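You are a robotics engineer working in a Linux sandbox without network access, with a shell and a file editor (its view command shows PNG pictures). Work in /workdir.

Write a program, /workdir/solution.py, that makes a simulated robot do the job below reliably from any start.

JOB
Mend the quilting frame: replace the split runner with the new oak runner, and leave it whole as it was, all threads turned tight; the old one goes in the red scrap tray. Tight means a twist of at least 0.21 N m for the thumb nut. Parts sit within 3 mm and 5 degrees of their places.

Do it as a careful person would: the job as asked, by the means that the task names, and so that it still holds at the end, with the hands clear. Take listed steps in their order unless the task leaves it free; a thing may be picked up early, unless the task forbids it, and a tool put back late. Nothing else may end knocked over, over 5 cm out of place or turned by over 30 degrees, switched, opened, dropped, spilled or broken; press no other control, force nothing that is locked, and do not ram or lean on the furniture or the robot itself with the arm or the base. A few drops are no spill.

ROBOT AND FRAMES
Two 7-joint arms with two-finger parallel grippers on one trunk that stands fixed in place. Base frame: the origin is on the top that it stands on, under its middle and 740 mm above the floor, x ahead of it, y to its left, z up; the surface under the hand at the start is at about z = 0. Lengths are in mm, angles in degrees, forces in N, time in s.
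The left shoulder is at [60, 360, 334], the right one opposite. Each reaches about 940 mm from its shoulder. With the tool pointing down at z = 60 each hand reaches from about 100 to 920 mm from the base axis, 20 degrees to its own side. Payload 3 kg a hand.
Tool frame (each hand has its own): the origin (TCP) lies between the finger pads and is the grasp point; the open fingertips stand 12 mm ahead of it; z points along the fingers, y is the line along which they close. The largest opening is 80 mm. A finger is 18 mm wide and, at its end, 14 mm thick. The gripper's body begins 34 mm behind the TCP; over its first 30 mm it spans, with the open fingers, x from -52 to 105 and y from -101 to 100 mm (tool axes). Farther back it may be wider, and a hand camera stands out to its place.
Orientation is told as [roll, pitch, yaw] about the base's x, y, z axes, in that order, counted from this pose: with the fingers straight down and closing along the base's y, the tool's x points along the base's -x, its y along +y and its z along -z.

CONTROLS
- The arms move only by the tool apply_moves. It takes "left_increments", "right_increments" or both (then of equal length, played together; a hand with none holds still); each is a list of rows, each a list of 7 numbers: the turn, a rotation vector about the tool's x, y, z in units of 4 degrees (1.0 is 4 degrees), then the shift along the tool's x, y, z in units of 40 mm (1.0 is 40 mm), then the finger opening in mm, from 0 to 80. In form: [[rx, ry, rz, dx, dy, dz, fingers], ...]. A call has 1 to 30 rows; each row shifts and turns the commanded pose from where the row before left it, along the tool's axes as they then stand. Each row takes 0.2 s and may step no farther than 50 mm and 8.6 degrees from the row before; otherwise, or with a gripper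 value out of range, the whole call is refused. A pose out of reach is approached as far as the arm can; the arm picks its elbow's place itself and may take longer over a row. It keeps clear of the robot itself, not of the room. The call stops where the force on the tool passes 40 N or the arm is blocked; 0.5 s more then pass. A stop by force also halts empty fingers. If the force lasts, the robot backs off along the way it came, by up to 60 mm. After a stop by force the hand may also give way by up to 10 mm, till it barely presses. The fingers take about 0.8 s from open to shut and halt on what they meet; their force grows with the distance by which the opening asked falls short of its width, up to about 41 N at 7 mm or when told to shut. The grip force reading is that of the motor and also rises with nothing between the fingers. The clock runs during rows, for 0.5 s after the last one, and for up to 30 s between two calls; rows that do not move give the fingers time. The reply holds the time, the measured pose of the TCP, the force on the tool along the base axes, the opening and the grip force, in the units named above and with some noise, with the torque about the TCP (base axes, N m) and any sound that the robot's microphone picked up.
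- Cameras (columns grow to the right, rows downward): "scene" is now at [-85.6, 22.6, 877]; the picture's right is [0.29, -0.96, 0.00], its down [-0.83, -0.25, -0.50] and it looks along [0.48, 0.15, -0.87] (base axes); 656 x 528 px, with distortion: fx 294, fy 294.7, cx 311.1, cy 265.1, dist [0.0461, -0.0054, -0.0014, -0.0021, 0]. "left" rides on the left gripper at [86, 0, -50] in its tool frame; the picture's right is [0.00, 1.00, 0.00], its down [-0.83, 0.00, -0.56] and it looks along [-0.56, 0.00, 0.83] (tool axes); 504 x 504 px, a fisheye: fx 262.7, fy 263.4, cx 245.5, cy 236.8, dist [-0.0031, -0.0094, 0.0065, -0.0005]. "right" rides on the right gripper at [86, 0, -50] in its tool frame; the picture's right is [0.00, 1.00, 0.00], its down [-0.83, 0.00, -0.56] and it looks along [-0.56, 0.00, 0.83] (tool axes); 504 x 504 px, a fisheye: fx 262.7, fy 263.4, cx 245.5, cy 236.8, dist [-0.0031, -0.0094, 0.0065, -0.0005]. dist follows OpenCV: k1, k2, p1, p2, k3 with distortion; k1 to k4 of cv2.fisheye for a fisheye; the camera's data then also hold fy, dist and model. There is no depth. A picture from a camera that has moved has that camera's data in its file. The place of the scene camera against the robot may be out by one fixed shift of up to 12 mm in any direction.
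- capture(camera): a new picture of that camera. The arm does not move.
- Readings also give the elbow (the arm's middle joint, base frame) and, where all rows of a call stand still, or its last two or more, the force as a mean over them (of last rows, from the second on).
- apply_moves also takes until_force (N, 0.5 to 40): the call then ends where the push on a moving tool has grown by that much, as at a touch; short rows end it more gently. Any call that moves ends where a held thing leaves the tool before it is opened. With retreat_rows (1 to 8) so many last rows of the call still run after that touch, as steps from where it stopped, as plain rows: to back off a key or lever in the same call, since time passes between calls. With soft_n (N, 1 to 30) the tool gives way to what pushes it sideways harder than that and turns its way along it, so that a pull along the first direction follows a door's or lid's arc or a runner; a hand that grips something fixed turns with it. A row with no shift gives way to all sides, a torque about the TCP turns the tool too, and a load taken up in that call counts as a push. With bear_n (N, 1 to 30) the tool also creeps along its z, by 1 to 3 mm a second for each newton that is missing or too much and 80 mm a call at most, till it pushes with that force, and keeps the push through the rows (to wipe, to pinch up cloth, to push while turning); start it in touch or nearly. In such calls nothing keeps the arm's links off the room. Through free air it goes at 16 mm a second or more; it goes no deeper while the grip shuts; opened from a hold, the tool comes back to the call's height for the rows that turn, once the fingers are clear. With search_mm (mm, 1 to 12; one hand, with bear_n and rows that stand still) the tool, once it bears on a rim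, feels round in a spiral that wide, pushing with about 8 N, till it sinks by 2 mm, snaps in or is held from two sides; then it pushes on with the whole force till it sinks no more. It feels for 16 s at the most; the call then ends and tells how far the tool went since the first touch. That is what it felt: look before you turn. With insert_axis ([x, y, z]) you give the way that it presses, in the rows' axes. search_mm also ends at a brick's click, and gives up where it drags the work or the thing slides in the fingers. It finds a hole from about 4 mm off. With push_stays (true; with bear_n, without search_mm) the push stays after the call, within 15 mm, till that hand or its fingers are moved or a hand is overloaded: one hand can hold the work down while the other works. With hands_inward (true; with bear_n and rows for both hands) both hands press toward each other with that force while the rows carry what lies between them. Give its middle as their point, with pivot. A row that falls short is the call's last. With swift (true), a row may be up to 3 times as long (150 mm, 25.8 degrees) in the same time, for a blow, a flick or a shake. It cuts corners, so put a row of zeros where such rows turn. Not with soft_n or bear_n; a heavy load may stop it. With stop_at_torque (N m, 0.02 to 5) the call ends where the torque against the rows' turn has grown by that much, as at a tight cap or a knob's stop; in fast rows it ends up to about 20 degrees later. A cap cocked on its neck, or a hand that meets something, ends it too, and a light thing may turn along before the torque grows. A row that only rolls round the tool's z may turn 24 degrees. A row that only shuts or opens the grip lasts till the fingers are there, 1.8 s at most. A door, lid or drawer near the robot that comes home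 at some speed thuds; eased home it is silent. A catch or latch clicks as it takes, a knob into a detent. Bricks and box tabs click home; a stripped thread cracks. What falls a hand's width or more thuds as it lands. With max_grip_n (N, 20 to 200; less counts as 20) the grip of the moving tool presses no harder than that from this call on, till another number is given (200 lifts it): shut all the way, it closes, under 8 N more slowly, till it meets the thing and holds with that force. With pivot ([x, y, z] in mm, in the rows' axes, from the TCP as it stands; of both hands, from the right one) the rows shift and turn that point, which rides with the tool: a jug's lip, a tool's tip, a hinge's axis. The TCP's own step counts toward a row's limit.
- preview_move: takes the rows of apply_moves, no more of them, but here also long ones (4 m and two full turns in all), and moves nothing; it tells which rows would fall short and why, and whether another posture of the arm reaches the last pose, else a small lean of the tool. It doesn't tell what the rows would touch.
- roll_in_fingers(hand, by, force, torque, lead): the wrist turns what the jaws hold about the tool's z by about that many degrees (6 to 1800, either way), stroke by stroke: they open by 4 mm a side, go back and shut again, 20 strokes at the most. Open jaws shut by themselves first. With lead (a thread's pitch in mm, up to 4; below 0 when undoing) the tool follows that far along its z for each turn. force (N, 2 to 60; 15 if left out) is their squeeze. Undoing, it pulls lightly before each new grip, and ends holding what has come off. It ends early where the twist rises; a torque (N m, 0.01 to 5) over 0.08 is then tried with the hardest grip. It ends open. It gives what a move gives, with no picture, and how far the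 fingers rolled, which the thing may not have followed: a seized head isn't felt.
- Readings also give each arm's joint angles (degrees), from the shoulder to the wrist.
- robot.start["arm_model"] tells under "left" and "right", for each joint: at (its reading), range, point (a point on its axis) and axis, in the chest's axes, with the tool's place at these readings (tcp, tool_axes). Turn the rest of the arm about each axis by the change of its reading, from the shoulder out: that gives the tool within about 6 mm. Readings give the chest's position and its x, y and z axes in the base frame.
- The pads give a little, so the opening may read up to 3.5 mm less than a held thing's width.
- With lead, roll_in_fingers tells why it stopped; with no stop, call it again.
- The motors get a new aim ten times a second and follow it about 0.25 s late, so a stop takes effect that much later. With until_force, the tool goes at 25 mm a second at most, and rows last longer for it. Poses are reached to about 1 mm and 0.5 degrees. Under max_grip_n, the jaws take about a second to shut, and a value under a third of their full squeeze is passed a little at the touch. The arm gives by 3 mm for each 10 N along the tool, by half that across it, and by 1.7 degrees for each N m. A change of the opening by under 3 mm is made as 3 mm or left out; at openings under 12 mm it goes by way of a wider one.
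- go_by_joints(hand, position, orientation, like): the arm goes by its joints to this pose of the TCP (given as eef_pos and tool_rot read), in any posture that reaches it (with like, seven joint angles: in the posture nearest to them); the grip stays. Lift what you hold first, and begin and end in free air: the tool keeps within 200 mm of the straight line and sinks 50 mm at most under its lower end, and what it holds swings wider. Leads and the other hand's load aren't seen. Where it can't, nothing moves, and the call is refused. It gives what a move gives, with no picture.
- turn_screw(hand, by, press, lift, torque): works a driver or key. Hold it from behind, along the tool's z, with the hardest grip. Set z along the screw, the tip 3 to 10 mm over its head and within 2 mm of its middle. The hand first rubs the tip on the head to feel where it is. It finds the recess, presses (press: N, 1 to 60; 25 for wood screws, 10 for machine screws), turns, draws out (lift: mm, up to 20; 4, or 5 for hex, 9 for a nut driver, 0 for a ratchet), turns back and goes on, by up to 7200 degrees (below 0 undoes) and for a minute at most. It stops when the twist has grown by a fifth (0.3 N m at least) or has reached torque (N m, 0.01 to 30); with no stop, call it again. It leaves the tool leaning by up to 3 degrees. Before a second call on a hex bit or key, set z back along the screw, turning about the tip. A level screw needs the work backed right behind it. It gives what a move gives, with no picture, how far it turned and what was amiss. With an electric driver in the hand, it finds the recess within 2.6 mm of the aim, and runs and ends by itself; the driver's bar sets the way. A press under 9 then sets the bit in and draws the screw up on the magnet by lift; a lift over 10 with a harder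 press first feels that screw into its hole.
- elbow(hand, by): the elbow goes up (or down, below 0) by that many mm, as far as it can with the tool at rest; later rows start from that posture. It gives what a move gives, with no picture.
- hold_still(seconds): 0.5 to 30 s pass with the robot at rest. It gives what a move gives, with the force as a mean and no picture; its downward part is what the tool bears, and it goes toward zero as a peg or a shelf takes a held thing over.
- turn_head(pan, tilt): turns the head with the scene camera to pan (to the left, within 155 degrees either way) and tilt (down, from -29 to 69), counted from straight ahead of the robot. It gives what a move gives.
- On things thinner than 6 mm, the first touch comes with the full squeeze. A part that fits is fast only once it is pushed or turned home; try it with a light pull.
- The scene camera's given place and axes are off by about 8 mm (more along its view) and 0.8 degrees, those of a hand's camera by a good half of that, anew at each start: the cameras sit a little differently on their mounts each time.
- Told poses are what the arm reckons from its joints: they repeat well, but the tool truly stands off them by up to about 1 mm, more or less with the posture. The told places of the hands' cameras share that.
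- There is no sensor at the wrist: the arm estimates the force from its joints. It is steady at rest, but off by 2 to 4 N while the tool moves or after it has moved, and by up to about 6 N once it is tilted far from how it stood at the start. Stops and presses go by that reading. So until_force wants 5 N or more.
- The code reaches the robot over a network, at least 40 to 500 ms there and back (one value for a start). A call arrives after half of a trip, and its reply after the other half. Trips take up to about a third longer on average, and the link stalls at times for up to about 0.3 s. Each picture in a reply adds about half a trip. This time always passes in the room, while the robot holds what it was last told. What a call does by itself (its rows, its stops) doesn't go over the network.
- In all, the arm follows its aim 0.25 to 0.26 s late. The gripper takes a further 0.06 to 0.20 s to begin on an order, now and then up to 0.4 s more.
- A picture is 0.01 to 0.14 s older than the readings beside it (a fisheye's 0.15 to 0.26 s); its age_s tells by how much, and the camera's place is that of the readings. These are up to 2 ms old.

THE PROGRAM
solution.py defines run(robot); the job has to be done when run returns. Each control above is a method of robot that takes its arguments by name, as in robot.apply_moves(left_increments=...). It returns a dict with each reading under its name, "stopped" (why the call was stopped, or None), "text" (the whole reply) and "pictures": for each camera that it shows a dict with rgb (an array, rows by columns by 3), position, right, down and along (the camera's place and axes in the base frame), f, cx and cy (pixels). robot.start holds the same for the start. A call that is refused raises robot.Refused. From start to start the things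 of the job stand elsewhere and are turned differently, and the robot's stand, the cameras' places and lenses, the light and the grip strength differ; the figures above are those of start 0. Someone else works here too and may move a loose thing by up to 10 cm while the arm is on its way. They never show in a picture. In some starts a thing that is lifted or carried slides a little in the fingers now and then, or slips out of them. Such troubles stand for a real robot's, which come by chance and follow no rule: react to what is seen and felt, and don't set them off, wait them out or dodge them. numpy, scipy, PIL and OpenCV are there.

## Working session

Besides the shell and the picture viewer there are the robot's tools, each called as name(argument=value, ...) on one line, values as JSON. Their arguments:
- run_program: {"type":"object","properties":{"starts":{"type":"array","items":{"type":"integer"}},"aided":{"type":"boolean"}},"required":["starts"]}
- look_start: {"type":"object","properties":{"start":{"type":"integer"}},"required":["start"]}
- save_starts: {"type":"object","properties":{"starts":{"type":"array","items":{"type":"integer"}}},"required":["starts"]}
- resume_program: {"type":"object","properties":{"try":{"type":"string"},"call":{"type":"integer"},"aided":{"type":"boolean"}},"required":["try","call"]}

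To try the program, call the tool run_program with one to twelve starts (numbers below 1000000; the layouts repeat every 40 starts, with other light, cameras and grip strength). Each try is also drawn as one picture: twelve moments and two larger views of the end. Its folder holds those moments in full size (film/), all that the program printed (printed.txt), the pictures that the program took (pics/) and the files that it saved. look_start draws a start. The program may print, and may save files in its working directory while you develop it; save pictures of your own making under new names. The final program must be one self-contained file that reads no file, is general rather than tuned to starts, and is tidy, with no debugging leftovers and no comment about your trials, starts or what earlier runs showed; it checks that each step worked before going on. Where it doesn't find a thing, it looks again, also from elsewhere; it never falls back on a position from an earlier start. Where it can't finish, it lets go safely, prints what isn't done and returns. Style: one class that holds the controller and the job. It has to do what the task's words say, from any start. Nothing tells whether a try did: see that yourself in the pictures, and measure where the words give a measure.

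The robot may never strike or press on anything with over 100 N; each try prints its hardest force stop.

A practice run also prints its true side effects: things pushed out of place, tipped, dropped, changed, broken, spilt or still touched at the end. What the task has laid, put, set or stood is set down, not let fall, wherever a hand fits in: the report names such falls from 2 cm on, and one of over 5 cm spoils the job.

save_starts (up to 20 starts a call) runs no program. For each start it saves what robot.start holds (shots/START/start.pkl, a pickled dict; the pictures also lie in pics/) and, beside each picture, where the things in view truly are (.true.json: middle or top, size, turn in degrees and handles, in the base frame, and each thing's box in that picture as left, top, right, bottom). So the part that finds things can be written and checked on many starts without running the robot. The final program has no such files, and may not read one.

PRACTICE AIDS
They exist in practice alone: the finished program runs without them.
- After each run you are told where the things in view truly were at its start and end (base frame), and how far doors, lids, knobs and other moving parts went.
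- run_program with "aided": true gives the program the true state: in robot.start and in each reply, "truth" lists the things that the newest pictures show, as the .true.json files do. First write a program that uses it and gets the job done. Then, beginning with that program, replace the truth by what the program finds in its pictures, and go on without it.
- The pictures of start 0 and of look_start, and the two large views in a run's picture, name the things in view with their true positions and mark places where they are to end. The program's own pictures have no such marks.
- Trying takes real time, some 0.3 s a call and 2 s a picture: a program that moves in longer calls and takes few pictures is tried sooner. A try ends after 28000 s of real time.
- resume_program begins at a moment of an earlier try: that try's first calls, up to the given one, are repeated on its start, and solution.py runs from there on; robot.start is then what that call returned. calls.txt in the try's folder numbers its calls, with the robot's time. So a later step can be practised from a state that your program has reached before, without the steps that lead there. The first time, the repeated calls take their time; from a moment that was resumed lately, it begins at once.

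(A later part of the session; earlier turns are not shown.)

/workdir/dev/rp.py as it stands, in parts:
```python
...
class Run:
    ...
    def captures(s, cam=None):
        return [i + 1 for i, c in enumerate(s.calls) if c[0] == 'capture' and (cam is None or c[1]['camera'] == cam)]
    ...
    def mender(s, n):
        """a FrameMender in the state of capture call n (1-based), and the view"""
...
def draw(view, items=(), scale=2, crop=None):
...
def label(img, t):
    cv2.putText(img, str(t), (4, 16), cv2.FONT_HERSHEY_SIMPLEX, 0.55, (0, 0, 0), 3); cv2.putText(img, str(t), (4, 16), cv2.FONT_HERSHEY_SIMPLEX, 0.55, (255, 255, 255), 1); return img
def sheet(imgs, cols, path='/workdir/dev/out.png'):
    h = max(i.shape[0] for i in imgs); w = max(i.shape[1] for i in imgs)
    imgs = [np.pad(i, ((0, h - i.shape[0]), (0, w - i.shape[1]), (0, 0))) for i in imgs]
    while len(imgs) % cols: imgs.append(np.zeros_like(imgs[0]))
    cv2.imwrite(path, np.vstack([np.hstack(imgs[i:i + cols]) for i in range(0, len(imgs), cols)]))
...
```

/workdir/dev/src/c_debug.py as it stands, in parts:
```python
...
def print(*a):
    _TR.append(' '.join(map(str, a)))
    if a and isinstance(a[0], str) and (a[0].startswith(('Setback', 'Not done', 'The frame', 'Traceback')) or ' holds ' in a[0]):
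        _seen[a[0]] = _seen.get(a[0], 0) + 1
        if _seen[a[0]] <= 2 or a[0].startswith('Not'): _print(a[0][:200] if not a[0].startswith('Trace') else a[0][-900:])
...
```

```bash
cd /workdir/runs/015_start5; sed -n 287,440p trace.txt | cut -c1-220
```

```text
DROP #427 stretcher 2 spot plain
  975.4 #427  keep_spot stretcher 2 -> None (322.8 181.5 0.0 y174.2)
  983.1 #431  let_go left 0 -> None (425.0 351.5 149.8 y7.0) F[0.5, -1.9, 1.1] w35.0
Setback: stretcher 2 slipped out of the fingers.
  983.1 #431 >transfer stretcher 2 spot
  983.1 #431  >take stretcher 2 spot
  983.1 #431   >find_lost stretcher 2
  985.9 #434    see_frame view 30 -> True (462.6 402.0 -0.1 y-73.3)
  990.9 #437    see_frame view 30 -> True (462.8 402.0 0.1 y-73.3)
  998.7 #440    see_frame view 30 -> True (462.6 402.0 0.0 y-73.2)
CAND ['r0 fit(463.0 409.2 41.9 y4.4) s0.96 n452 d0.17', 'r0 fit(414.7 405.5 60.9 y4.4) s0.73 n415 d0.17']
  998.7 #440   find_lost -> None 
FOUND #440 stretcher 2 roll 0 (463.0 409.2 41.9 y4.4) [-4. 21.] mid [465. 410.  48.] truth [465.0, 410.0, 48.0] size [224.0, 28.0, 14.0] yaw 4.0 tilt 22 err 0.6
  998.7 #440   keep_spot stretcher 2 -> None (322.6 182.0 0.0 y174.3)
 1025.8 #444    recognise view (463.0 409.2 41.9 y4.4) 130 2.00 40 [10,10,1.50,0.10] f -> fit(463.3 408.9 42.0 y4.4) s0.92 n158 d0.24 
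 1025.8 #444   see_loose view stretcher 2 -> True 
 1030.4 #448    recognise view (463.3 408.9 42.0 y4.4) 130 2.00 40 [10,10,1.50,0.10] f -> fit(463.3 409.1 41.9 y4.4) s0.91 n152 d0.18 
 1030.4 #448   see_loose view stretcher 2 -> True 
 1046.3 #462   settle left (450.0 409.3 72.9 y4.4) -> None [-0.82 -0.26  0.14 -0.31 -0.12 -0.05]
 1048.3 #463   touch_down left 63.08 8.00 -> 64.23 (450.6 409.4 64.2 y4.5) F[-0.8, -0.7, 1.9] w44.0
 1051.3 #466   follow view stretcher 2 -> None [ 19.9    0.08 -16.39  -0.25  -0.19  -0.18] looks [ 19.9    0.1  -16.38  -0.19  -0.2   -0.18]
 1055.2 #467   draw_off left (450.9 409.5 124.5 y4.5) 4.50 -> None (451.1 409.5 124.4 y4.5) F[0.9, -1.3, -2.8] w27.3
 1056.4 #468  take -> left 
 1056.4 #468  >lay_down left spot
 1056.4 #468   keep_spot stretcher 2 -> None (322.6 182.0 0.0 y174.3)
 1064.1 #471   follow view stretcher 2 -> None [ 19.72   0.08 -16.83  -0.22   1.09  -0.12] looks [ 19.72   0.09 -16.82  -0.15   1.07  -0.12]
 1074.7 #474   touch_down left 10.45 -> 16.11 (341.8 179.3 16.1 y174.5) F[-1.3, 0.1, 1.6] w27.3
 1075.9 #475   let_go left 0.00 -> None (341.9 179.3 16.0 y174.5) F[0.3, -0.2, 2.3] w35.3
 1078.3 #478    recognise view (321.8 181.1 0.0 y174.4) 40 2.00 40 [10,10,1.50,0.10] f -> fit(321.8 181.3 -0.1 y174.4) s0.98 n181 d0.14 
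 1078.3 #478   see_loose view stretcher 2 40 -> True 
 1078.3 #478  lay_down -> None 
 1078.3 #478 transfer -> None 
 1078.3 #478 >transfer split runner tray
 1078.3 #478  >take split runner tray
 1085.7 #483    recognise view (462.6 402.0 0.0 y-73.2) 130 2.50 -> fit(462.8 402.0 0.3 y-73.3) s0.60 n286 d0.18 
 1085.7 #483   see_frame view -> False (462.6 402.0 0.0 y-73.2)
 1085.7 #483   >sight_frame
 1090.2 #486     recognise view (462.6 402.0 0.0 y-73.2) 250 2.50 -> fit(462.5 401.8 -0.6 y-73.3) s0.59 n333 d0.14 
 1090.2 #486    see_frame view 250 -> False (462.6 402.0 0.0 y-73.2)
 1096.8 #489     recognise view (462.6 402.0 0.0 y-73.2) 250 2.50 -> fit(462.6 402.0 -0.3 y-73.2) s0.64 n401 d0.12 
 1096.8 #489    see_frame view 250 -> True (462.6 402.0 -0.3 y-73.2)
 1096.8 #489   sight_frame -> None 
 1104.3 #493    recognise view (462.6 402.0 0.0 y-73.2) 130 2.50 -> fit(462.6 402.1 0.2 y-73.3) s0.59 n286 d0.20 
 1104.3 #493   see_frame view -> False (462.6 402.0 -0.3 y-73.2)
 1104.3 #493   >sight_frame
 1108.8 #496     recognise view (462.6 402.0 0.0 y-73.2) 250 2.50 -> fit(462.4 401.7 -0.4 y-73.3) s0.59 n330 d0.14 
 1108.8 #496    see_frame view 250 -> False (462.6 402.0 -0.3 y-73.2)
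 1115.7 #499     recognise view (462.6 402.0 0.0 y-73.2) 250 2.50 -> fit(462.5 401.6 -0.2 y-73.2) s0.66 n407 d0.12 
 1115.7 #499    see_frame view 250 -> True (462.5 401.6 -0.2 y-73.2)
 1115.7 #499   sight_frame -> None 
 1123.1 #503    recognise view (462.5 401.6 0.0 y-73.2) 130 2.50 -> fit(462.6 402.0 0.1 y-73.3) s0.59 n284 d0.19 
 1123.1 #503   see_frame view -> False (462.5 401.6 -0.2 y-73.2)
 1123.1 #503   >sight_frame
 1127.7 #506     recognise view (462.5 401.6 0.0 y-73.2) 250 2.50 -> fit(462.2 401.9 -0.6 y-73.3) s0.59 n331 d0.15 
 1127.7 #506    see_frame view 250 -> False (462.5 401.6 -0.2 y-73.2)
 1134.3 #509     recognise view (462.5 401.6 0.0 y-73.2) 250 2.50 -> fit(462.8 401.9 0.1 y-73.2) s0.65 n407 d0.12 
 1134.3 #509    see_frame view 250 -> True (462.8 401.9 0.1 y-73.2)
 1134.3 #509   sight_frame -> None 
 1141.8 #513    recognise view (462.8 401.9 0.0 y-73.2) 130 2.50 -> fit(462.7 402.0 0.3 y-73.2) s0.59 n286 d0.18 
 1141.8 #513   see_frame view -> False (462.8 401.9 0.1 y-73.2)
 1141.8 #513   >sight_frame
 1146.2 #516     recognise view (462.8 401.9 0.0 y-73.2) 250 2.50 -> fit(462.2 402.0 -0.5 y-73.3) s0.58 n326 d0.15 
 1146.2 #516    see_frame view 250 -> False (462.8 401.9 0.1 y-73.2)
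 1152.9 #519     recognise view (462.8 401.9 0.0 y-73.2) 250 2.50 -> fit(462.7 401.7 -0.0 y-73.2) s0.65 n403 d0.12 
 1152.9 #519    see_frame view 250 -> True (462.7 401.7 -0.0 y-73.2)
 1152.9 #519   sight_frame -> None 
 1160.4 #523    recognise view (462.7 401.7 0.0 y-73.2) 130 2.50 -> fit(462.6 402.0 0.0 y-73.3) s0.60 n286 d0.19 
 1160.4 #523   see_frame view -> True (462.6 402.0 0.0 y-73.3)
 1160.4 #523   see_mounted view split runner [1,1,0.10,0.05] -> fit(387.9 379.4 50.0 y-73.3) s0.90 n199 d0.22 
 1165.3 #527    recognise view (462.6 402.0 0.0 y-73.3) 130 2.50 -> fit(462.5 402.1 0.5 y-73.3) s0.63 n255 d0.20 
 1165.3 #527   see_frame view -> True (462.5 402.1 0.5 y-73.3)
 1165.3 #527   see_mounted view split runner [1,1,0.10,0.05] -> fit(387.8 379.4 50.5 y-73.3) s0.90 n192 d0.21 
 1182.1 #541   settle left (387.8 379.4 85.5 y-73.3) -> None [ 0.36 -0.61 -0.62 -0.05 -0.37 -0.16]
 1184.9 #542   touch_down left 69.52 8.00 -> 68.95 (388.4 379.2 68.9 y-73.1) F[0.3, -0.6, 2.3] w44.2
 1187.9 #545   follow view split runner -> None [ -0.14   0.16 -18.64   0.05  -0.12  -0.09] looks [ -0.13   0.22 -18.64   0.26  -0.15  -0.09]
 1191.4 #546   draw_off left (388.7 379.7 120.6 y-73.1) 4.50 -> None (388.0 379.8 119.8 y-73.1) F[1.4, -1.2, -2.1] w29.4
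 1192.6 #547  take -> left 
 1192.6 #547  >lay_down left tray
 1201.4 #552   follow view split runner -> None [ -0.14   0.16 -18.64   0.05  -0.12  -0.09] looks [ -0.13   0.22 -18.64   0.26  -0.15  -0.09]
 1201.4 #552    recognise view (271.4 -166.0 0.0 y-12.6) 130 2.00 40 [10,10,0.10,0.10] f -> fit(270.2 -160.3 -0.0 y-12.2) s0.94 n82 d0.27 
 1201.4 #552   see_loose view scrap tray -> True 
 1205.7 #555   follow view split runner -> None [ -0.14   0.16 -18.64   0.05  -0.12  -0.09] looks [ -0.13   0.22 -18.64   0.26  -0.15  -0.09]
 1215.8 #558   touch_down left 16.64 -> 21.93 (270.4 -160.5 21.9 y167.8) F[0.8, -1.6, 1.2] w29.4
 1217.0 #559   let_go left 4.00 -> None (270.3 -160.5 21.9 y167.8) F[0.3, -0.7, 0.8] w37.4
 1219.5 #562    recognise view (270.5 -160.6 4.0 y167.7) 40 2.00 40 [10,10,1.50,0.10] f -> fit(269.6 -160.9 4.1 y167.7) s0.92 n196 d0.21 
 1219.5 #562   see_loose view split runner 40 -> True 
 1219.5 #562  lay_down -> None 
 1219.5 #562 transfer -> None 
 1219.5 #562 >transfer new runner seat
 1219.5 #562  >take new runner seat
 1225.8 #567    recognise view (263.1 -19.5 0.0 y3.5) 130 2.00 40 [10,10,1.50,0.10] f -> fit(263.3 -18.6 -0.1 y3.5) s0.96 n245 d0.17 
 1225.8 #567   see_loose view new runner -> True 
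 1230.2 #571    recognise view (263.3 -18.6 0.0 y3.5) 130 2.00 40 [10,10,1.50,0.10] f -> fit(263.2 -18.8 0.1 y3.5) s0.96 n236 d0.14 
 1230.2 #571   see_loose view new runner -> True 
 1232.9 #572   settle left (263.2 -18.8 35.1 y-176.5) -> None [ 0.24 -0.18  0.31 -0.21 -0.17  0.01]
 1235.5 #573   touch_down left 19.10 8.00 -> 20.09 (263.7 -19.3 20.1 y-176.5) F[-0.1, -1.1, 1.9] w44.4
 1238.5 #576   follow view new runner -> None [ -0.38  -0.17 -20.01   0.33   0.17   0.06] looks [ -0.38  -0.11 -19.99   0.51   0.17   0.06]
 1240.5 #577   draw_off left (263.5 -19.5 32.3 y-176.4) 8.00 -> None (263.2 -20.1 32.5 y-176.4) F[-0.5, -0.4, -2.4] w29.4
 1242.3 #578  take -> left 
DROP #578 new runner seat side
 1242.3 #578  keep_spot new runner -> None (302.5 82.1 0.0 y16.7)
 1253.5 #581   !! apply_moves None ['heard: thud']
 1254.7 #582  let_go left 0 -> None (302.5 82.1 174.6 y-163.5) F[-1.0, -0.7, -0.3] w37.4
Setback: new runner slipped out of the fingers.
 1254.7 #582 >transfer new runner seat
 1254.7 #582  >take new runner seat
 1254.7 #582   >find_lost new runner
 1264.9 #586     recognise view (462.5 402.1 0.0 y-73.3) 30 2.50 -> fit(462.7 402.5 -0.3 y-73.3) s0.57 n149 d1.03 
 1264.9 #586    see_frame view 30 -> False (462.5 402.1 0.5 y-73.3)
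 1271.4 #589     recognise view (462.5 402.1 0.0 y-73.3) 30 2.50 -> fit(462.9 402.5 0.4 y-73.3) s0.52 n154 d1.02 
 1271.4 #589    see_frame view 30 -> False (462.5 402.1 0.5 y-73.3)
 1277.9 #592     recognise view (462.5 402.1 0.0 y-73.3) 30 2.50 -> fit(434.8 370.6 -0.0 y-97.1) s0.15 n1 d10.00 
 1277.9 #592    see_frame view 30 -> False (462.5 402.1 0.5 y-73.3)
CAND ['r180 fit(318.8 34.1 11.3 y17.3) s0.91 n472 d0.21', 'r180 fit(256.1 -86.9 55.4 y167.5) s0.56 n201 d0.57']
 1277.9 #592   find_lost -> None 
FOUND #592 new runner roll 180 (318.8 34.1 11.3 y17.3) [-2. -4.] mid [318.  34.  20.] truth [318.0, 34.0, 21.0] size [300.0, 30.0, 18.0] yaw 17.0 tilt 175 err 0.8
 1312.5 #596    recognise view (318.8 34.1 11.3 y17.3) 130 2.00 40 [10,10,1.50,0.10] f -> fit(318.5 34.2 11.3 y17.2) s0.91 n138 d0.24 
 1312.5 #596   see_loose view new runner -> True 
 1317.0 #600    recognise view (318.5 34.2 11.3 y17.2) 130 2.00 40 [10,10,1.50,0.10] f -> fit(318.6 33.8 11.2 y17.2) s0.90 n127 d0.24 
 1317.0 #600   see_loose view new runner -> True 
 1326.8 #608   settle right (317.1 34.0 46.2 y-162.8) -> None [ 0.19 -0.07  0.14  0.24 -0.05  0.03]
 1329.5 #609   touch_down right 30.13 8.00 -> 29.97 (317.0 35.0 30.0 y-162.8) F[-0.4, -0.5, 1.7] w44.2
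 1331.9 #612   follow view new runner -> None [ -0.31  -0.34 -19.07  -0.26   0.23   0.2 ] looks [ -0.31  -0.32 -18.75  -0.27   0.47   0.18]
 1333.8 #613   draw_off right (316.7 35.3 42.5 y-162.9) 8.00 -> None (317.1 35.7 42.3 y-162.9) F[-0.9, -1.5, -0.1] w29.4
 1335.7 #614  take -> right 
 1335.7 #614  >set_upright right
 1335.7 #614   >pass_over right
 1362.9 #632    settle left (484.7 49.9 399.3 y0.0) -> None [-0.42 -0.   -0.4  -0.05 -0.05 -0.29]
 1373.9 #637   pass_over -> left 
 1373.9 #637   >lay_down left spot
 1373.9 #637    keep_spot new runner -> None (302.5 82.1 0.0 y16.7)
 1386.6 #641    follow view new runner -> None [ 35.01  -0.12 -18.88  -0.03  -0.31   0.16] looks [ 35.    -0.08 -18.89   0.13  -0.32   0.16]
 1395.2 #644    touch_down left 13.07 -> 33.46 (268.4 71.8 33.5 y-163.0) F[0.9, 0.2, 0.0] w29.4
 1396.2 #646    follow view new runner -> None [ 35.01  -0.12 -18.88  -0.03  -0.31   0.16] looks [ 35.    -0.08 -18.89   0.13  -0.32   0.16]
 1398.2 #647    touch_down left 13.07 9.00 -> 33.16 (268.5 71.4 33.2 y-163.3) F[-0.1, -0.4, 0.5] w29.4
Setback: there was no bare ground under new runner.
 1400.2 #648 >transfer new runner seat
 1400.2 #648  >put_on left
 1403.8 #651   follow view new runner -> None [ 35.01  -0.12 -18.88  -0.03  -0.31   0.16] looks [ 35.    -0.08 -18.89   0.13  -0.32   0.16]
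 1403.8 #651    recognise view (462.5 402.1 0.0 y-73.3) 130 2.50 -> fit(527.9 426.7 -1.2 y-37.6) s0.44 n134 d0.46 
 1403.8 #651   see_frame view -> False (462.5 402.1 0.5 y-73.3)
 1407.4 #654   follow view new runner -> None [ 35.01  -0.12 -18.88  -0.03  -0.31   0.16] looks [ 35.    -0.08 -18.89   0.13  -0.32   0.16]
 1407.4 #654    recognise view (462.5 402.1 0.0 y-73.3) 130 2.50 -> fit(553.4 408.5 -1.9 y-37.3) s0.45 n151 d0.45 
 1407.4 #654   see_frame view -> False (462.5 402.1 0.5 y-73.3)
 1411.1 #657   follow view new runner -> None [ 35.01  -0.12 -18.88  -0.03  -0.31   0.16] looks [ 35.    -0.08 -18.89   0.13  -0.32   0.16]
 1411.1 #657   see_frame view -> True (462.2 401.7 -0.6 y-73.1)
 1411.1 #657   studs view -> (462.2 401.7 -0.6 y-73.1) [-0.  0.  0.  0.  0.  0.]
 1416.0 #661   follow view new runner -> None [ 35.01  -0.12 -18.88  -0.03  -0.31   0.16] looks [ 35.    -0.08 -18.89   0.13  -0.32   0.16]
 1416.0 #661    recognise view (462.2 401.7 0.0 y-73.1) 130 2.50 -> fit(462.9 401.6 0.6 y-73.4) s0.39 n58 d0.52 
 1416.0 #661   see_frame view -> False (462.2 401.7 -0.6 y-73.1)
Setback: the frame has moved.
 1416.0 #661 >transfer new runner seat
 1416.0 #661  >put_on left
 1421.6 #665   follow view new runner -> None [ 35.01  -0.12 -18.88  -0.03  -0.31   0.16] looks [ 35.    -0.08 -18.89   0.13  -0.32   0.16]
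```

```bash
cd /workdir/dev; cat > t.py <<'E'
from rp import *
R = Run('015_start5')
c = [n for n in R.captures() if 420 < n < 500]
print(c)
imgs = []
for n in c[:20]:
    m, v = R.mender(n)
    imgs.append(label(cv2.resize(draw(v, [], 1), (400, 400)), n))
sheet(imgs, 5)
E
python3 t.py
```

```text
[425, 434, 437, 440, 444, 448, 466, 471, 478, 483, 486, 489, 493, 496, 499]
```

View /workdir/dev/out.png

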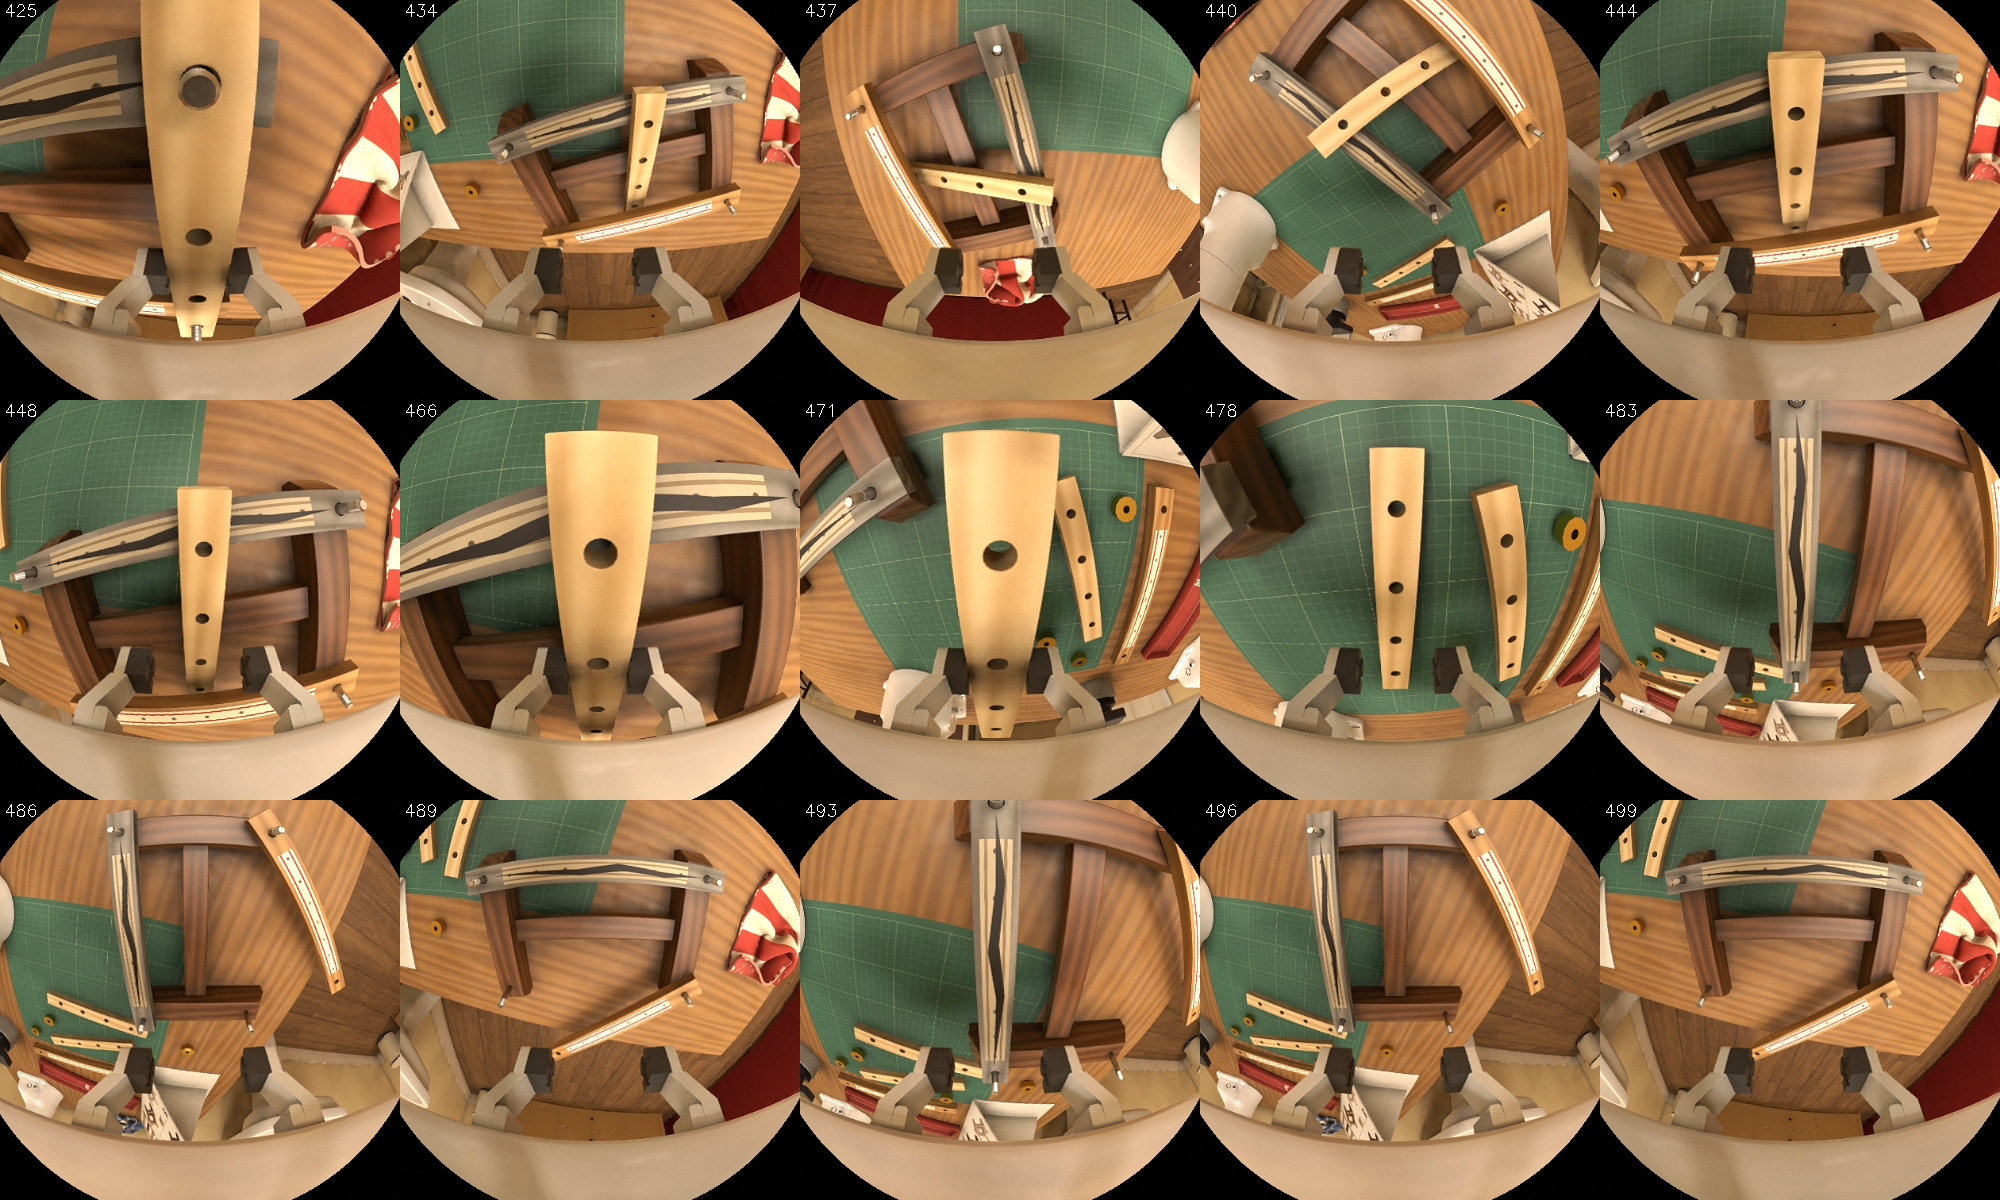

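```bash
cd /workdir/runs; for d in 00[6-9]_* 01[0-3]_*; do [ -f $d/trace.txt ] && grep -a -B4 "slipped out" $d/trace.txt | grep -a -E "let_go|slipped|draw_off|take ->|!!|>put_on|>lay" | cut -c1-150 | sed "s/^/$d /"; done | head -90
```

```text
010_start54   242.4 #91    let_go left 0 -> None (297.4 -186.6 150.1 y46.5) F[0.9, -1.2, -2.6] w33.9
010_start54 Setback: thumb nut 2 slipped out of the fingers.
010_start58   177.3 #83   take -> left 
010_start58   177.3 #83   >lay_down left spot
010_start58   190.4 #91    let_go left 0 -> None (511.9 71.4 76.7 y3.5) F[-1.0, 0.1, -0.7] w34.1
010_start58 Setback: thumb nut 1 slipped out of the fingers.
010_start65   618.9 #299   !! apply_moves stopped in row 5 (left hand): the held thing left the tool; the commanded pose is now the measured one []
010_start65   620.2 #300   let_go left 0 -> None (408.7 346.5 128.8 y-49.9) F[-0.4, 0.0, 0.7] w37.0
010_start65 Setback: new runner slipped out of the fingers.
010_start65   654.2 #325   !! apply_moves stopped in row 3 (left hand): the force on the tool passed its limit at 40 N (the readings are from after the stop); the
010_start65   655.3 #326   let_go left 0 -> None (408.1 346.1 30.8 y-50.0) F[1.0, 1.4, -1.8] w37.4
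010_start65 Setback: new runner slipped out of the fingers.
010_start65   766.7 #417   !! apply_moves stopped in row 4 (left hand): the held thing left the tool; the commanded pose is now the measured one []
010_start65   767.9 #418   let_go left 0 -> None (612.5 231.2 104.0 y39.1) F[-0.6, 0.4, -1.4] w35.0
010_start65 Setback: stretcher 1 slipped out of the fingers.
012_start66   754.2 #433   !! apply_moves stopped in row 5 (left hand): the held thing left the tool; the commanded pose is now the measured one []
012_start66   755.4 #434   let_go left 0 -> None (355.7 263.2 141.2 y-0.0) F[-1.4, -1.5, -3.2] w34.1
012_start66 Setback: thumb nut 1 slipped out of the fingers.
012_start67   254.6 #121  >lay_down left spot
012_start67   263.4 #127   let_go left 0 -> None (499.6 313.8 84.4 y74.9) F[0.1, -0.3, 1.4] w34.1
012_start67 Setback: thumb nut 1 slipped out of the fingers.
012_start67   296.1 #151   !! apply_moves stopped in row 3 (left hand): the held thing left the tool; the commanded pose is now the measured one []
012_start67   297.3 #152   let_go left 0 -> None (500.1 313.7 98.6 y-180.0) F[0.9, -0.7, 0.7] w34.1
012_start67 Setback: thumb nut 1 slipped out of the fingers.
012_start69   491.9 #182   !! apply_moves stopped in row 3 (left hand): the held thing left the tool; the commanded pose is now the measured one []
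012_start69   493.5 #183   let_go left 0 -> None (210.9 -63.2 118.4 y31.1) F[0.6, -0.9, 1.3] w34.0
012_start69 Setback: thumb nut 4 slipped out of the fingers.
012_start74  1247.3 #700   let_go left 0 -> None (380.1 295.6 15.2 y-0.0) F[-1.8, 1.5, -0.6] w34.0
012_start74 Setback: thumb nut 4 slipped out of the fingers.
012_start75  1031.9 #578   !! apply_moves stopped in row 5 (right hand): the held thing left the tool; the commanded pose is now the measured one []
012_start75  1033.1 #579   let_go right 0 -> None (283.8 261.7 130.0 y-29.9) F[-0.4, 0.5, 1.5] w34.1
012_start75 Setback: thumb nut 3 slipped out of the fingers.
013_start114   613.7 #316  take -> right 
013_start114   613.7 #316  >put_on right
013_start114   615.7 #317   !! go_by_joints stopped (right hand): the held thing left the tool; the commanded pose is now the measured one []
013_start114   617.0 #318   let_go right 0 -> None (417.3 37.3 154.4 y58.1) F[-1.3, 2.1, 1.2] w37.0
013_start114 Setback: new runner slipped out of the fingers.
013_start80  1342.0 #854   !! apply_moves stopped in row 4 (left hand): the held thing left the tool; the commanded pose is now the measured one []
013_start80  1343.2 #855   let_go left 0 -> None (165.2 -24.8 105.4 y150.3) F[-0.5, -1.0, -1.7] w34.0
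013_start80 Setback: thumb nut 4 slipped out of the fingers.
013_start96   424.6 #168   !! apply_moves stopped in row 8 (right hand): the held thing left the tool; the commanded pose is now the measured one ['heard: thud']
013_start96   425.9 #169   let_go right 0 -> None (360.6 -244.5 114.6 y139.9) F[0.7, -0.5, -1.9] w33.9
013_start96 Setback: thumb nut 3 slipped out of the fingers.
```

```bash
cd /workdir/runs; for s in 6 11; do grep -a -E "DROP|FOUND" 015_start$s/trace.txt | head -8 | cut -c1-200;  grep -a -m3 "see_frame view 30" 015_start$s/trace.txt | tail -1; done
```

```text
DROP #65 thumb nut 1 spot side
FOUND #78 thumb nut 1 roll 0 (516.3 17.5 0.3 y-0.2) [-0.  1.] mid [516.  18.   8.] truth [518.0, 17.0, 8.0] size [28.0, 28.0, 16.0] yaw 61.0 tilt 0 err 1.6
DROP #194 thumb nut 3 spot plain
FOUND #207 thumb nut 3 roll 0 (220.5 107.2 -0.1 y-0.9) [-0. -1.] mid [220. 107.   8.] truth [220.0, 108.0, 8.0] size [28.0, 28.0, 16.0] yaw 175.0 tilt 0 err 0.9
DROP #329 stretcher 1 spot plain
FOUND #343 stretcher 1 roll 0 (382.7 -75.9 65.4 y83.2) [-2. -8.] mid [382. -77.  72.] truth [383.0, -76.0, 73.0] size [224.0, 28.0, 14.0] yaw 83.0 tilt 8 err 1.2
FOUND #446 split runner roll 0 (233.1 -149.2 50.3 y156.9) [-1.  0.] mid [ 233. -149.   59.] truth [234.0, -150.0, 59.0] size [300.0, 30.0, 18.0] yaw -23.0 tilt 0 err 1.2
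DROP #495 new runner seat plain
  196.5 #78     see_frame view 30 -> True (263.4 -77.7 0.2 y-23.2)
FOUND #144 thumb nut 2 roll 180 (359.9 -228.0 -0.9 y-0.5) [-0.  3.] mid [ 360. -228.    7.] truth [359.0, -228.0, 8.0] size [28.0, 28.0, 16.0] yaw -175.0 tilt 180 err 1.6
DROP #281 thumb nut 3 spot plain
FOUND #294 thumb nut 3 roll 180 (323.2 -7.6 -0.9 y0.0) [-0. -2.] no truth
DROP #593 new runner seat plain
FOUND #606 new runner roll 0 (266.3 -158.0 50.2 y125.3) [0. 0.] mid [ 266. -158.   59.] truth [265.0, -158.0, 59.0] size [300.0, 30.0, 18.0] yaw 125.0 tilt 0 err 1.3
DROP #701 stretcher 1 seat plain
FOUND #715 stretcher 1 roll 0 (294.1 -205.6 35.3 y22.5) [  3. -18.] mid [ 292. -207.   42.] truth [292.0, -207.0, 42.0] size [224.0, 28.0, 14.0] yaw 22.0 tilt 18 err 0.3
  304.3 #144    see_frame view 30 -> True (287.0 -74.2 -0.4 y-54.0)
```

```bash
cd /workdir/runs; for s in 6 11; do grep -a -n -E "DROP|FOUND|Setback" 015_start$s/trace.txt | tail -22 | cut -c1-200; done; grep -a -A28 "FOUND #715" 015_start11/trace.txt | cut -c1-200
```

```text
82:FOUND #78 thumb nut 1 roll 0 (516.3 17.5 0.3 y-0.2) [-0.  1.] mid [516.  18.   8.] truth [518.0, 17.0, 8.0] size [28.0, 28.0, 16.0] yaw 61.0 tilt 0 err 1.6
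160:DROP #194 thumb nut 3 spot plain
164:Setback: thumb nut 3 slipped out of the fingers.
173:FOUND #207 thumb nut 3 roll 0 (220.5 107.2 -0.1 y-0.9) [-0. -1.] mid [220. 107.   8.] truth [220.0, 108.0, 8.0] size [28.0, 28.0, 16.0] yaw 175.0 tilt 0 err 0.9
257:DROP #329 stretcher 1 spot plain
260:Setback: stretcher 1 slipped out of the fingers.
269:FOUND #343 stretcher 1 roll 0 (382.7 -75.9 65.4 y83.2) [-2. -8.] mid [382. -77.  72.] truth [383.0, -76.0, 73.0] size [224.0, 28.0, 14.0] yaw 83.0 tilt 8 err 1.2
321:Setback: split runner slipped out of the fingers.
330:FOUND #446 split runner roll 0 (233.1 -149.2 50.3 y156.9) [-1.  0.] mid [ 233. -149.   59.] truth [234.0, -150.0, 59.0] size [300.0, 30.0, 18.0] yaw -23.0 tilt 0 err 1.2
362:DROP #495 new runner seat plain
364:Setback: new runner slipped out of the fingers.
373:FOUND #508 new runner roll 180 (293.5 -140.5 36.1 y153.6) [-2. 14.] mid [ 291. -140.   45.] truth [292.0, -140.0, 45.0] size [300.0, 30.0, 18.0] yaw -26.0 tilt 166 err 0.6
477:DROP #708 stretcher 2 seat plain
479:Setback: stretcher 2 slipped out of the fingers.
488:FOUND #721 stretcher 2 roll 0 (276.1 -139.9 22.0 y36.3) [  6. -11.] mid [ 275. -141.   29.] truth [276.0, -141.0, 29.0] size [224.0, 28.0, 14.0] yaw 36.0 tilt 12 err 0.6
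549:Setback: the fingers could not be brought round stretcher 2.
561:FOUND #827 stretcher 2 roll 0 (276.0 -149.4 22.4 y32.6) [  7. -11.] mid [ 275. -151.   29.] truth [276.0, -151.0, 29.0] size [224.0, 28.0, 14.0] yaw 33.0 tilt 13 err 0.6
597:Setback: the fingers could not be brought round stretcher 2.
667:FOUND #1019 stretcher 2 roll 0 (260.8 -183.1 22.4 y26.6) [  8. -11.] mid [ 260. -185.   29.] truth [261.0, -185.0, 29.0] size [224.0, 28.0, 14.0] yaw 27.0 tilt 13 err 1.0
668:Setback: the fingers could not be brought round stretcher 2.
743:FOUND #1124 stretcher 2 roll 0 (259.2 -188.5 22.0 y25.8) [  8. -10.] mid [ 258. -190.   29.] truth [259.0, -190.0, 29.0] size [224.0, 28.0, 14.0] yaw 26.0 tilt 13 err 0.6
744:Setback: the fingers could not be brought round stretcher 2.
109:Setback: thumb nut 2 slipped out of the fingers.
118:FOUND #144 thumb nut 2 roll 180 (359.9 -228.0 -0.9 y-0.5) [-0.  3.] mid [ 360. -228.    7.] truth [359.0, -228.0, 8.0] size [28.0, 28.0, 16.0] yaw -175.0 tilt 180 err 1.6
202:DROP #281 thumb nut 3 spot plain
205:Setback: thumb nut 3 slipped out of the fingers.
214:FOUND #294 thumb nut 3 roll 180 (323.2 -7.6 -0.9 y0.0) [-0. -2.] no truth
396:DROP #593 new runner seat plain
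398:Setback: new runner slipped out of the fingers.
407:FOUND #606 new runner roll 0 (266.3 -158.0 50.2 y125.3) [0. 0.] mid [ 266. -158.   59.] truth [265.0, -158.0, 59.0] size [300.0, 30.0, 18.0] yaw 125.0 tilt 0 err 1.3
449:DROP #701 stretcher 1 seat plain
451:Setback: stretcher 1 slipped out of the fingers.
460:FOUND #715 stretcher 1 roll 0 (294.1 -205.6 35.3 y22.5) [  3. -18.] mid [ 292. -207.   42.] truth [292.0, -207.0, 42.0] size [224.0, 28.0, 14.0] yaw 22.0 tilt 18 err 0.3
508:Setback: the fingers could not be brought round stretcher 1.
558:Setback: the fingers could not be brought round stretcher 1.
609:Setback: the fingers could not be brought round stretcher 1.
660:Setback: the fingers could not be brought round stretcher 1.
FOUND #715 stretcher 1 roll 0 (294.1 -205.6 35.3 y22.5) [  3. -18.] mid [ 292. -207.   42.] truth [292.0, -207.0, 42.0] size [224.0, 28.0, 14.0] yaw 22.0 tilt 18 err 0.3
 1255.8 #720    recognise view (294.1 -205.6 35.3 y22.5) 130 2.00 40 [10,10,1.50,0.10] f -> fit(294.9 -205.4 35.4 y22.6) s0.93 n116 d0.22 
 1255.8 #720   see_loose view stretcher 1 -> True 
 1259.1 #724    recognise view (294.9 -205.4 35.4 y22.6) 130 2.00 40 [10,10,1.50,0.10] f -> fit(294.8 -205.3 35.3 y22.5) s0.92 n119 d0.12 
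 1259.1 #724   see_loose view stretcher 1 -> True 
 1261.2 #725   !! apply_moves stopped in row 4 (left hand): the force on the tool passed its limit at 41 N (the readings are from after the stop); the commanded pose is now the measured one []
 1263.1 #727   !! apply_moves stopped in row 1 (left hand): the force on the tool passed its limit at 48 N (the readings are from after the stop); the commanded pose is now the measured one []
 1265.1 #729   !! apply_moves stopped in row 2 (left hand): the force on the tool passed its limit at 50 N (the readings are from after the stop); the commanded pose is now the measured one []
 1267.6 #732   !! apply_moves stopped in row 1 (left hand): the force on the tool passed its limit at 51 N (the readings are from after the stop); the commanded pose is now the measured one []
 1270.0 #735   !! apply_moves stopped in row 1 (left hand): the force on the tool passed its limit at 55 N (the readings are from after the stop); the commanded pose is now the measured one []
 1272.0 #737   !! apply_moves stopped in row 1 (left hand): the force on the tool passed its limit at 40 N (the readings are from after the stop); the commanded pose is now the measured one []
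 1272.8 #738   settle left (273.3 -215.2 66.3 y-157.5) -> None [  3.01  -4.17 -16.64  -2.55   0.52  -0.49]
 1274.0 #739   touch_down left 43.35 8.00 -> 82.89 (272.8 -220.6 82.9 y-156.8) F[-0.6, 2.0, 6.9] w43.6
 1277.0 #743    recognise view (294.8 -205.3 35.3 y22.5) 130 2.00 40 [10,10,1.50,0.10] f -> fit(294.9 -206.0 35.3 y22.4) s0.97 n127 d0.17 
 1277.0 #743   see_loose view stretcher 1 -> True 
 1280.0 #747    recognise view (294.9 -206.0 35.3 y22.4) 130 2.00 40 [10,10,1.50,0.10] f -> fit(295.0 -205.7 35.2 y22.4) s0.92 n118 d0.12 
 1280.0 #747   see_loose view stretcher 1 -> True 
 1282.8 #749   !! apply_moves stopped in row 2 (left hand): the force on the tool passed its limit at 45 N (the readings are from after the stop); the commanded pose is now the measured one []
 1284.7 #751   !! apply_moves stopped in row 2 (left hand): the force on the tool passed its limit at 49 N (the readings are from after the stop); the commanded pose is now the measured one []
 1286.7 #753   !! apply_moves stopped in row 1 (left hand): the force on the tool passed its limit at 46 N (the readings are from after the stop); the commanded pose is now the measured one []
 1289.2 #756   !! apply_moves stopped in row 1 (left hand): the force on the tool passed its limit at 53 N (the readings are from after the stop); the commanded pose is now the measured one []
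 1291.7 #759   !! apply_moves stopped in row 1 (left hand): the force on the tool passed its limit at 52 N (the readings are from after the stop); the commanded pose is now the measured one []
 1293.3 #761   settle left (273.5 -215.5 66.2 y-157.6) -> None [  3.95  -4.4  -16.19  -2.53   0.25  -0.74]
 1294.3 #762   touch_down left 43.32 8.00 -> 82.70 (274.1 -220.6 82.7 y-156.7) F[-2.1, 2.3, 3.9] w43.6
 1297.1 #766    recognise view (295.0 -205.7 35.2 y22.4) 130 2.00 40 [10,10,1.50,0.10] f -> fit(294.7 -205.9 35.0 y22.3) s0.97 n127 d0.18 
 1297.1 #766   see_loose view stretcher 1 -> True 
 1300.2 #770    recognise view (294.7 -205.9 35.0 y22.3) 130 2.00 40 [10,10,1.50,0.10] f -> fit(294.6 -206.1 35.2 y22.3) s0.95 n119 d0.11 
 1300.2 #770   see_loose view stretcher 1 -> True 
 1302.4 #771   !! apply_moves stopped in row 4 (left hand): the force on the tool passed its limit at 42 N (the readings are from after the stop); the commanded pose is now the measured one []
```

```bash
cd /workdir/runs; sed -n 113,150p 015_start5/trace.txt | cut -c1-260;  grep -a -B8 "no way" 015_start0/trace.txt | cut -c1-260 | head -30
```

```text
  341.6 #131   find_lost -> None 
FOUND #131 thumb nut 2 roll 0 (558.5 169.8 0.1 y0.6) [ 2. -1.] mid [558. 169.   8.] truth [558.0, 168.0, 8.0] size [28.0, 28.0, 16.0] yaw 115.0 tilt 0 err 1.5
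  341.6 #131   keep_spot thumb nut 2 -> None (201.8 122.0 0.0 y0.0)
  341.6 #131   >calibrate right
  374.7 #135    recognise view (461.8 402.0 0.0 y-73.4) 130 3.00 -> fit(462.0 404.1 -4.7 y-73.3) s0.89 n465 d0.27 
REFUSED go_by_joints {'hand': 'right', 'position': [535.4303717613986, 296.349392829452, 180.0], 'orientation': [0.0, 0.0, 41.69236417944078], 'like': [54.08051770101814, 71.20501896204284, 0.0, 26.800000000000004, 0.0, 81.99498103795716, 12.388153521577351]} 
REFUSED go_by_joints {'hand': 'right', 'position': [535.4303717613986, 296.349392829452, 180.0], 'orientation': [0.0, 0.0, 41.69236417944078], 'like': [54.08051770101814, 71.20501896204284, 0.0, 26.800000000000004, 0.0, 81.99498103795716, 12.388153521577351]} 
REFUSED go_by_joints {'hand': 'right', 'position': [535.4303717613986, 296.349392829452, 180.0], 'orientation': [0.0, 0.0, 41.69236417944078], 'like': [54.08051770101814, 71.20501896204284, 0.0, 26.800000000000004, 0.0, 81.99498103795716, 12.388153521577351]} 
REFUSED go_by_joints {'hand': 'right', 'position': [535.4303717613986, 296.349392829452, 180.0], 'orientation': [0.0, 0.0, 41.69236417944078], 'like': [54.08051770101814, 71.20501896204284, 0.0, 26.800000000000004, 0.0, 81.99498103795716, 12.388153521577351]} 
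Setback: the right arm found no way.
  390.0 #141 >transfer thumb nut 2 spot
  390.0 #141  >take thumb nut 2 spot
  390.0 #141   keep_spot thumb nut 2 -> None (202.0 124.1 0.0 y0.0)
  390.0 #141   >calibrate right
  395.4 #144    recognise view (462.0 404.1 0.0 y-73.3) 130 3.00 -> fit(462.0 404.4 -4.6 y-73.3) s0.90 n474 d0.26 
  401.0 #147    recognise view (461.9 404.4 -4.6 y-73.3) 130 3.00 -> fit(459.8 403.5 -5.3 y-73.4) s0.89 n611 d0.14 
  406.7 #150    recognise view (459.8 403.5 -5.3 y-73.4) 130 3.00 -> fit(459.2 401.1 -5.4 y-73.4) s0.87 n658 d0.22 
  412.3 #153    recognise view (459.2 401.1 -5.4 y-73.4) 130 3.00 -> fit(461.4 400.4 -3.2 y-73.4) s0.90 n653 d0.21 
  418.2 #156    recognise view (461.4 400.4 -3.2 y-73.4) 130 3.00 -> fit(463.6 401.3 -2.3 y-73.4) s0.87 n398 d0.22 
  418.2 #156   calibrate -> True 
  425.1 #160    recognise view (558.5 169.8 0.0 y0.6) 130 2.00 0 [10,10,1.50,0.10] f -> fit(557.8 168.7 -0.4 y0.3) s0.85 n43 d0.57 
  425.1 #160   see_loose view thumb nut 2 -> True 
  429.2 #164    recognise view (557.8 168.7 0.0 y0.3) 130 2.00 0 [10,10,1.50,0.10] f -> fit(557.9 168.5 0.0 y-0.2) s0.85 n42 d0.61 
  429.2 #164   see_loose view thumb nut 2 -> True 
  437.6 #171   settle right (557.9 168.5 33.0 y-120.0) -> None [ 0.12  0.27  0.15  0.16 -0.02 -0.05]
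  440.5 #172   touch_down right 15.00 8.00 -> 15.16 (557.6 168.6 15.2 y-120.0) F[-0.7, 0.2, 1.8] w44.0
  443.2 #175   follow view thumb nut 2 -> None [ -0.11   0.43 -15.01   0.16  -0.02  -0.05] looks [  0.07   0.43 -15.09   0.15  -0.15  -0.05]
  445.2 #176   draw_off right (557.5 168.8 27.0 y-120.0) 8.00 -> None (557.5 168.9 27.3 y-120.1) F[0.1, -0.2, 1.3] w27.2
  447.0 #177  take -> right 
  447.0 #177  >lay_down right spot
  447.0 #177   keep_spot thumb nut 2 -> None (201.9 122.2 0.0 y0.0)
  452.7 #180   follow view thumb nut 2 -> None [ -0.11   0.43 -15.01   0.16  -0.02  -0.05] looks [  0.07   0.43 -15.09   0.15  -0.15  -0.05]
  462.9 #183   touch_down right 9.01 -> 15.04 (200.9 122.6 15.0 y-103.1) F[1.7, -1.4, 2.3] w27.2
  464.7 #184   let_go right 0.00 -> None (200.9 122.6 15.0 y-103.1) F[1.8, -1.4, 2.1] w34.2
  467.1 #187    recognise view (201.3 122.6 0.0 y-103.1) 40 2.00 0 [10,10,1.50,0.10] f -> fit(200.9 122.8 0.5 y-103.0) s0.83 n41 d0.66 
  467.1 #187   see_loose view thumb nut 2 40 -> True 
  467.1 #187  lay_down -> None 
  467.1 #187 transfer -> None 
  550.6 #239   follow view thumb nut 4 -> None [ -0.14   0.24 -15.28  -0.1    0.17   0.31] looks [ -0.03   0.29 -14.59  -0.09  -2.36   0.3 ]
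  552.1 #240   draw_off left (489.6 1.8 27.7 y-90.3) 8.00 -> None (489.8 1.8 28.0 y-90.3) F[0.2, 0.4, -2.8] w26.4
  553.8 #241  take -> left 
  553.8 #241  >set_upright left
  553.8 #241   >pass_over left
  553.8 #241    >calibrate right
  560.8 #245     recognise view (514.6 443.0 0.0 y-137.2) 130 3.00 -> fit(513.0 444.0 -0.9 y-137.2) s0.92 n563 d0.17 
  565.3 #248     recognise view (513.0 444.0 -0.9 y-137.2) 130 3.00 -> fit(510.3 440.6 -0.1 y-137.2) s0.80 n329 d0.63 
REFUSED go_by_joints {'hand': 'right', 'position': [537.0148722962136, 301.540665150456, 180.0], 'orientation': [0.0, 0.0, 107.48914370407071], 'like': [54.209994415217956, 71.23418477880418, 0.0, 26.800000000000004, 0.0, 81.96581522119583, -53.27914928885275]
REFUSED go_by_joints {'hand': 'right', 'position': [537.0148722962136, 301.540665150456, 180.0], 'orientation': [0.0, 0.0, 107.48914370407071], 'like': [54.209994415217956, 71.23418477880418, 0.0, 26.800000000000004, 0.0, 81.96581522119583, -53.27914928885275]
REFUSED go_by_joints {'hand': 'right', 'position': [537.0148722962136, 301.540665150456, 180.0], 'orientation': [0.0, 0.0, 107.48914370407071], 'like': [54.209994415217956, 71.23418477880418, 0.0, 26.800000000000004, 0.0, 81.96581522119583, -53.27914928885275]
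REFUSED go_by_joints {'hand': 'right', 'position': [537.0148722962136, 301.540665150456, 180.0], 'orientation': [0.0, 0.0, 107.48914370407071], 'like': [54.209994415217956, 71.23418477880418, 0.0, 26.800000000000004, 0.0, 81.96581522119583, -53.27914928885275]
Setback: the right arm found no way.
--
 1180.4 #658     recognise view (516.0 443.2 0.0 y-136.9) 30 2.50 -> fit(516.2 443.0 0.2 y-136.8) s0.72 n359 d0.38 
 1180.4 #658    see_frame view 30 -> True (516.2 443.0 0.2 y-136.8)
 1186.7 #661    see_frame view 30 -> True (515.8 443.5 -0.3 y-136.6)
CAND ['r0 fit(536.0 215.8 0.0 y55.1) s0.95 n546 d0.23', 'r0 fit(565.8 258.5 -0.2 y55.1) s0.70 n398 d0.27']
 1186.7 #661   find_lost -> None 
FOUND #661 stretcher 2 roll 0 (536.0 215.8 0.0 y55.1) [-1.  0.] mid [536. 216.   7.] truth [536.0, 216.0, 7.0] size [224.0, 28.0, 14.0] yaw -125.0 tilt 0 err 0.1
 1186.7 #661   plan_slides f -> [[0,60],[1,-60]] 
 1186.7 #661   >slide 0 60
REFUSED go_by_joints {'hand': 'left', 'position': [424.95743837524776, 357.61207989781076, 150.0], 'orientation': [0.0, 0.0, -46.61735540528238], 'like': [0.35918283805648415, -9.950457606531742, 0.0, 162.52495384469984, 0.0, 27.42550376183189, -46.25817256722
```

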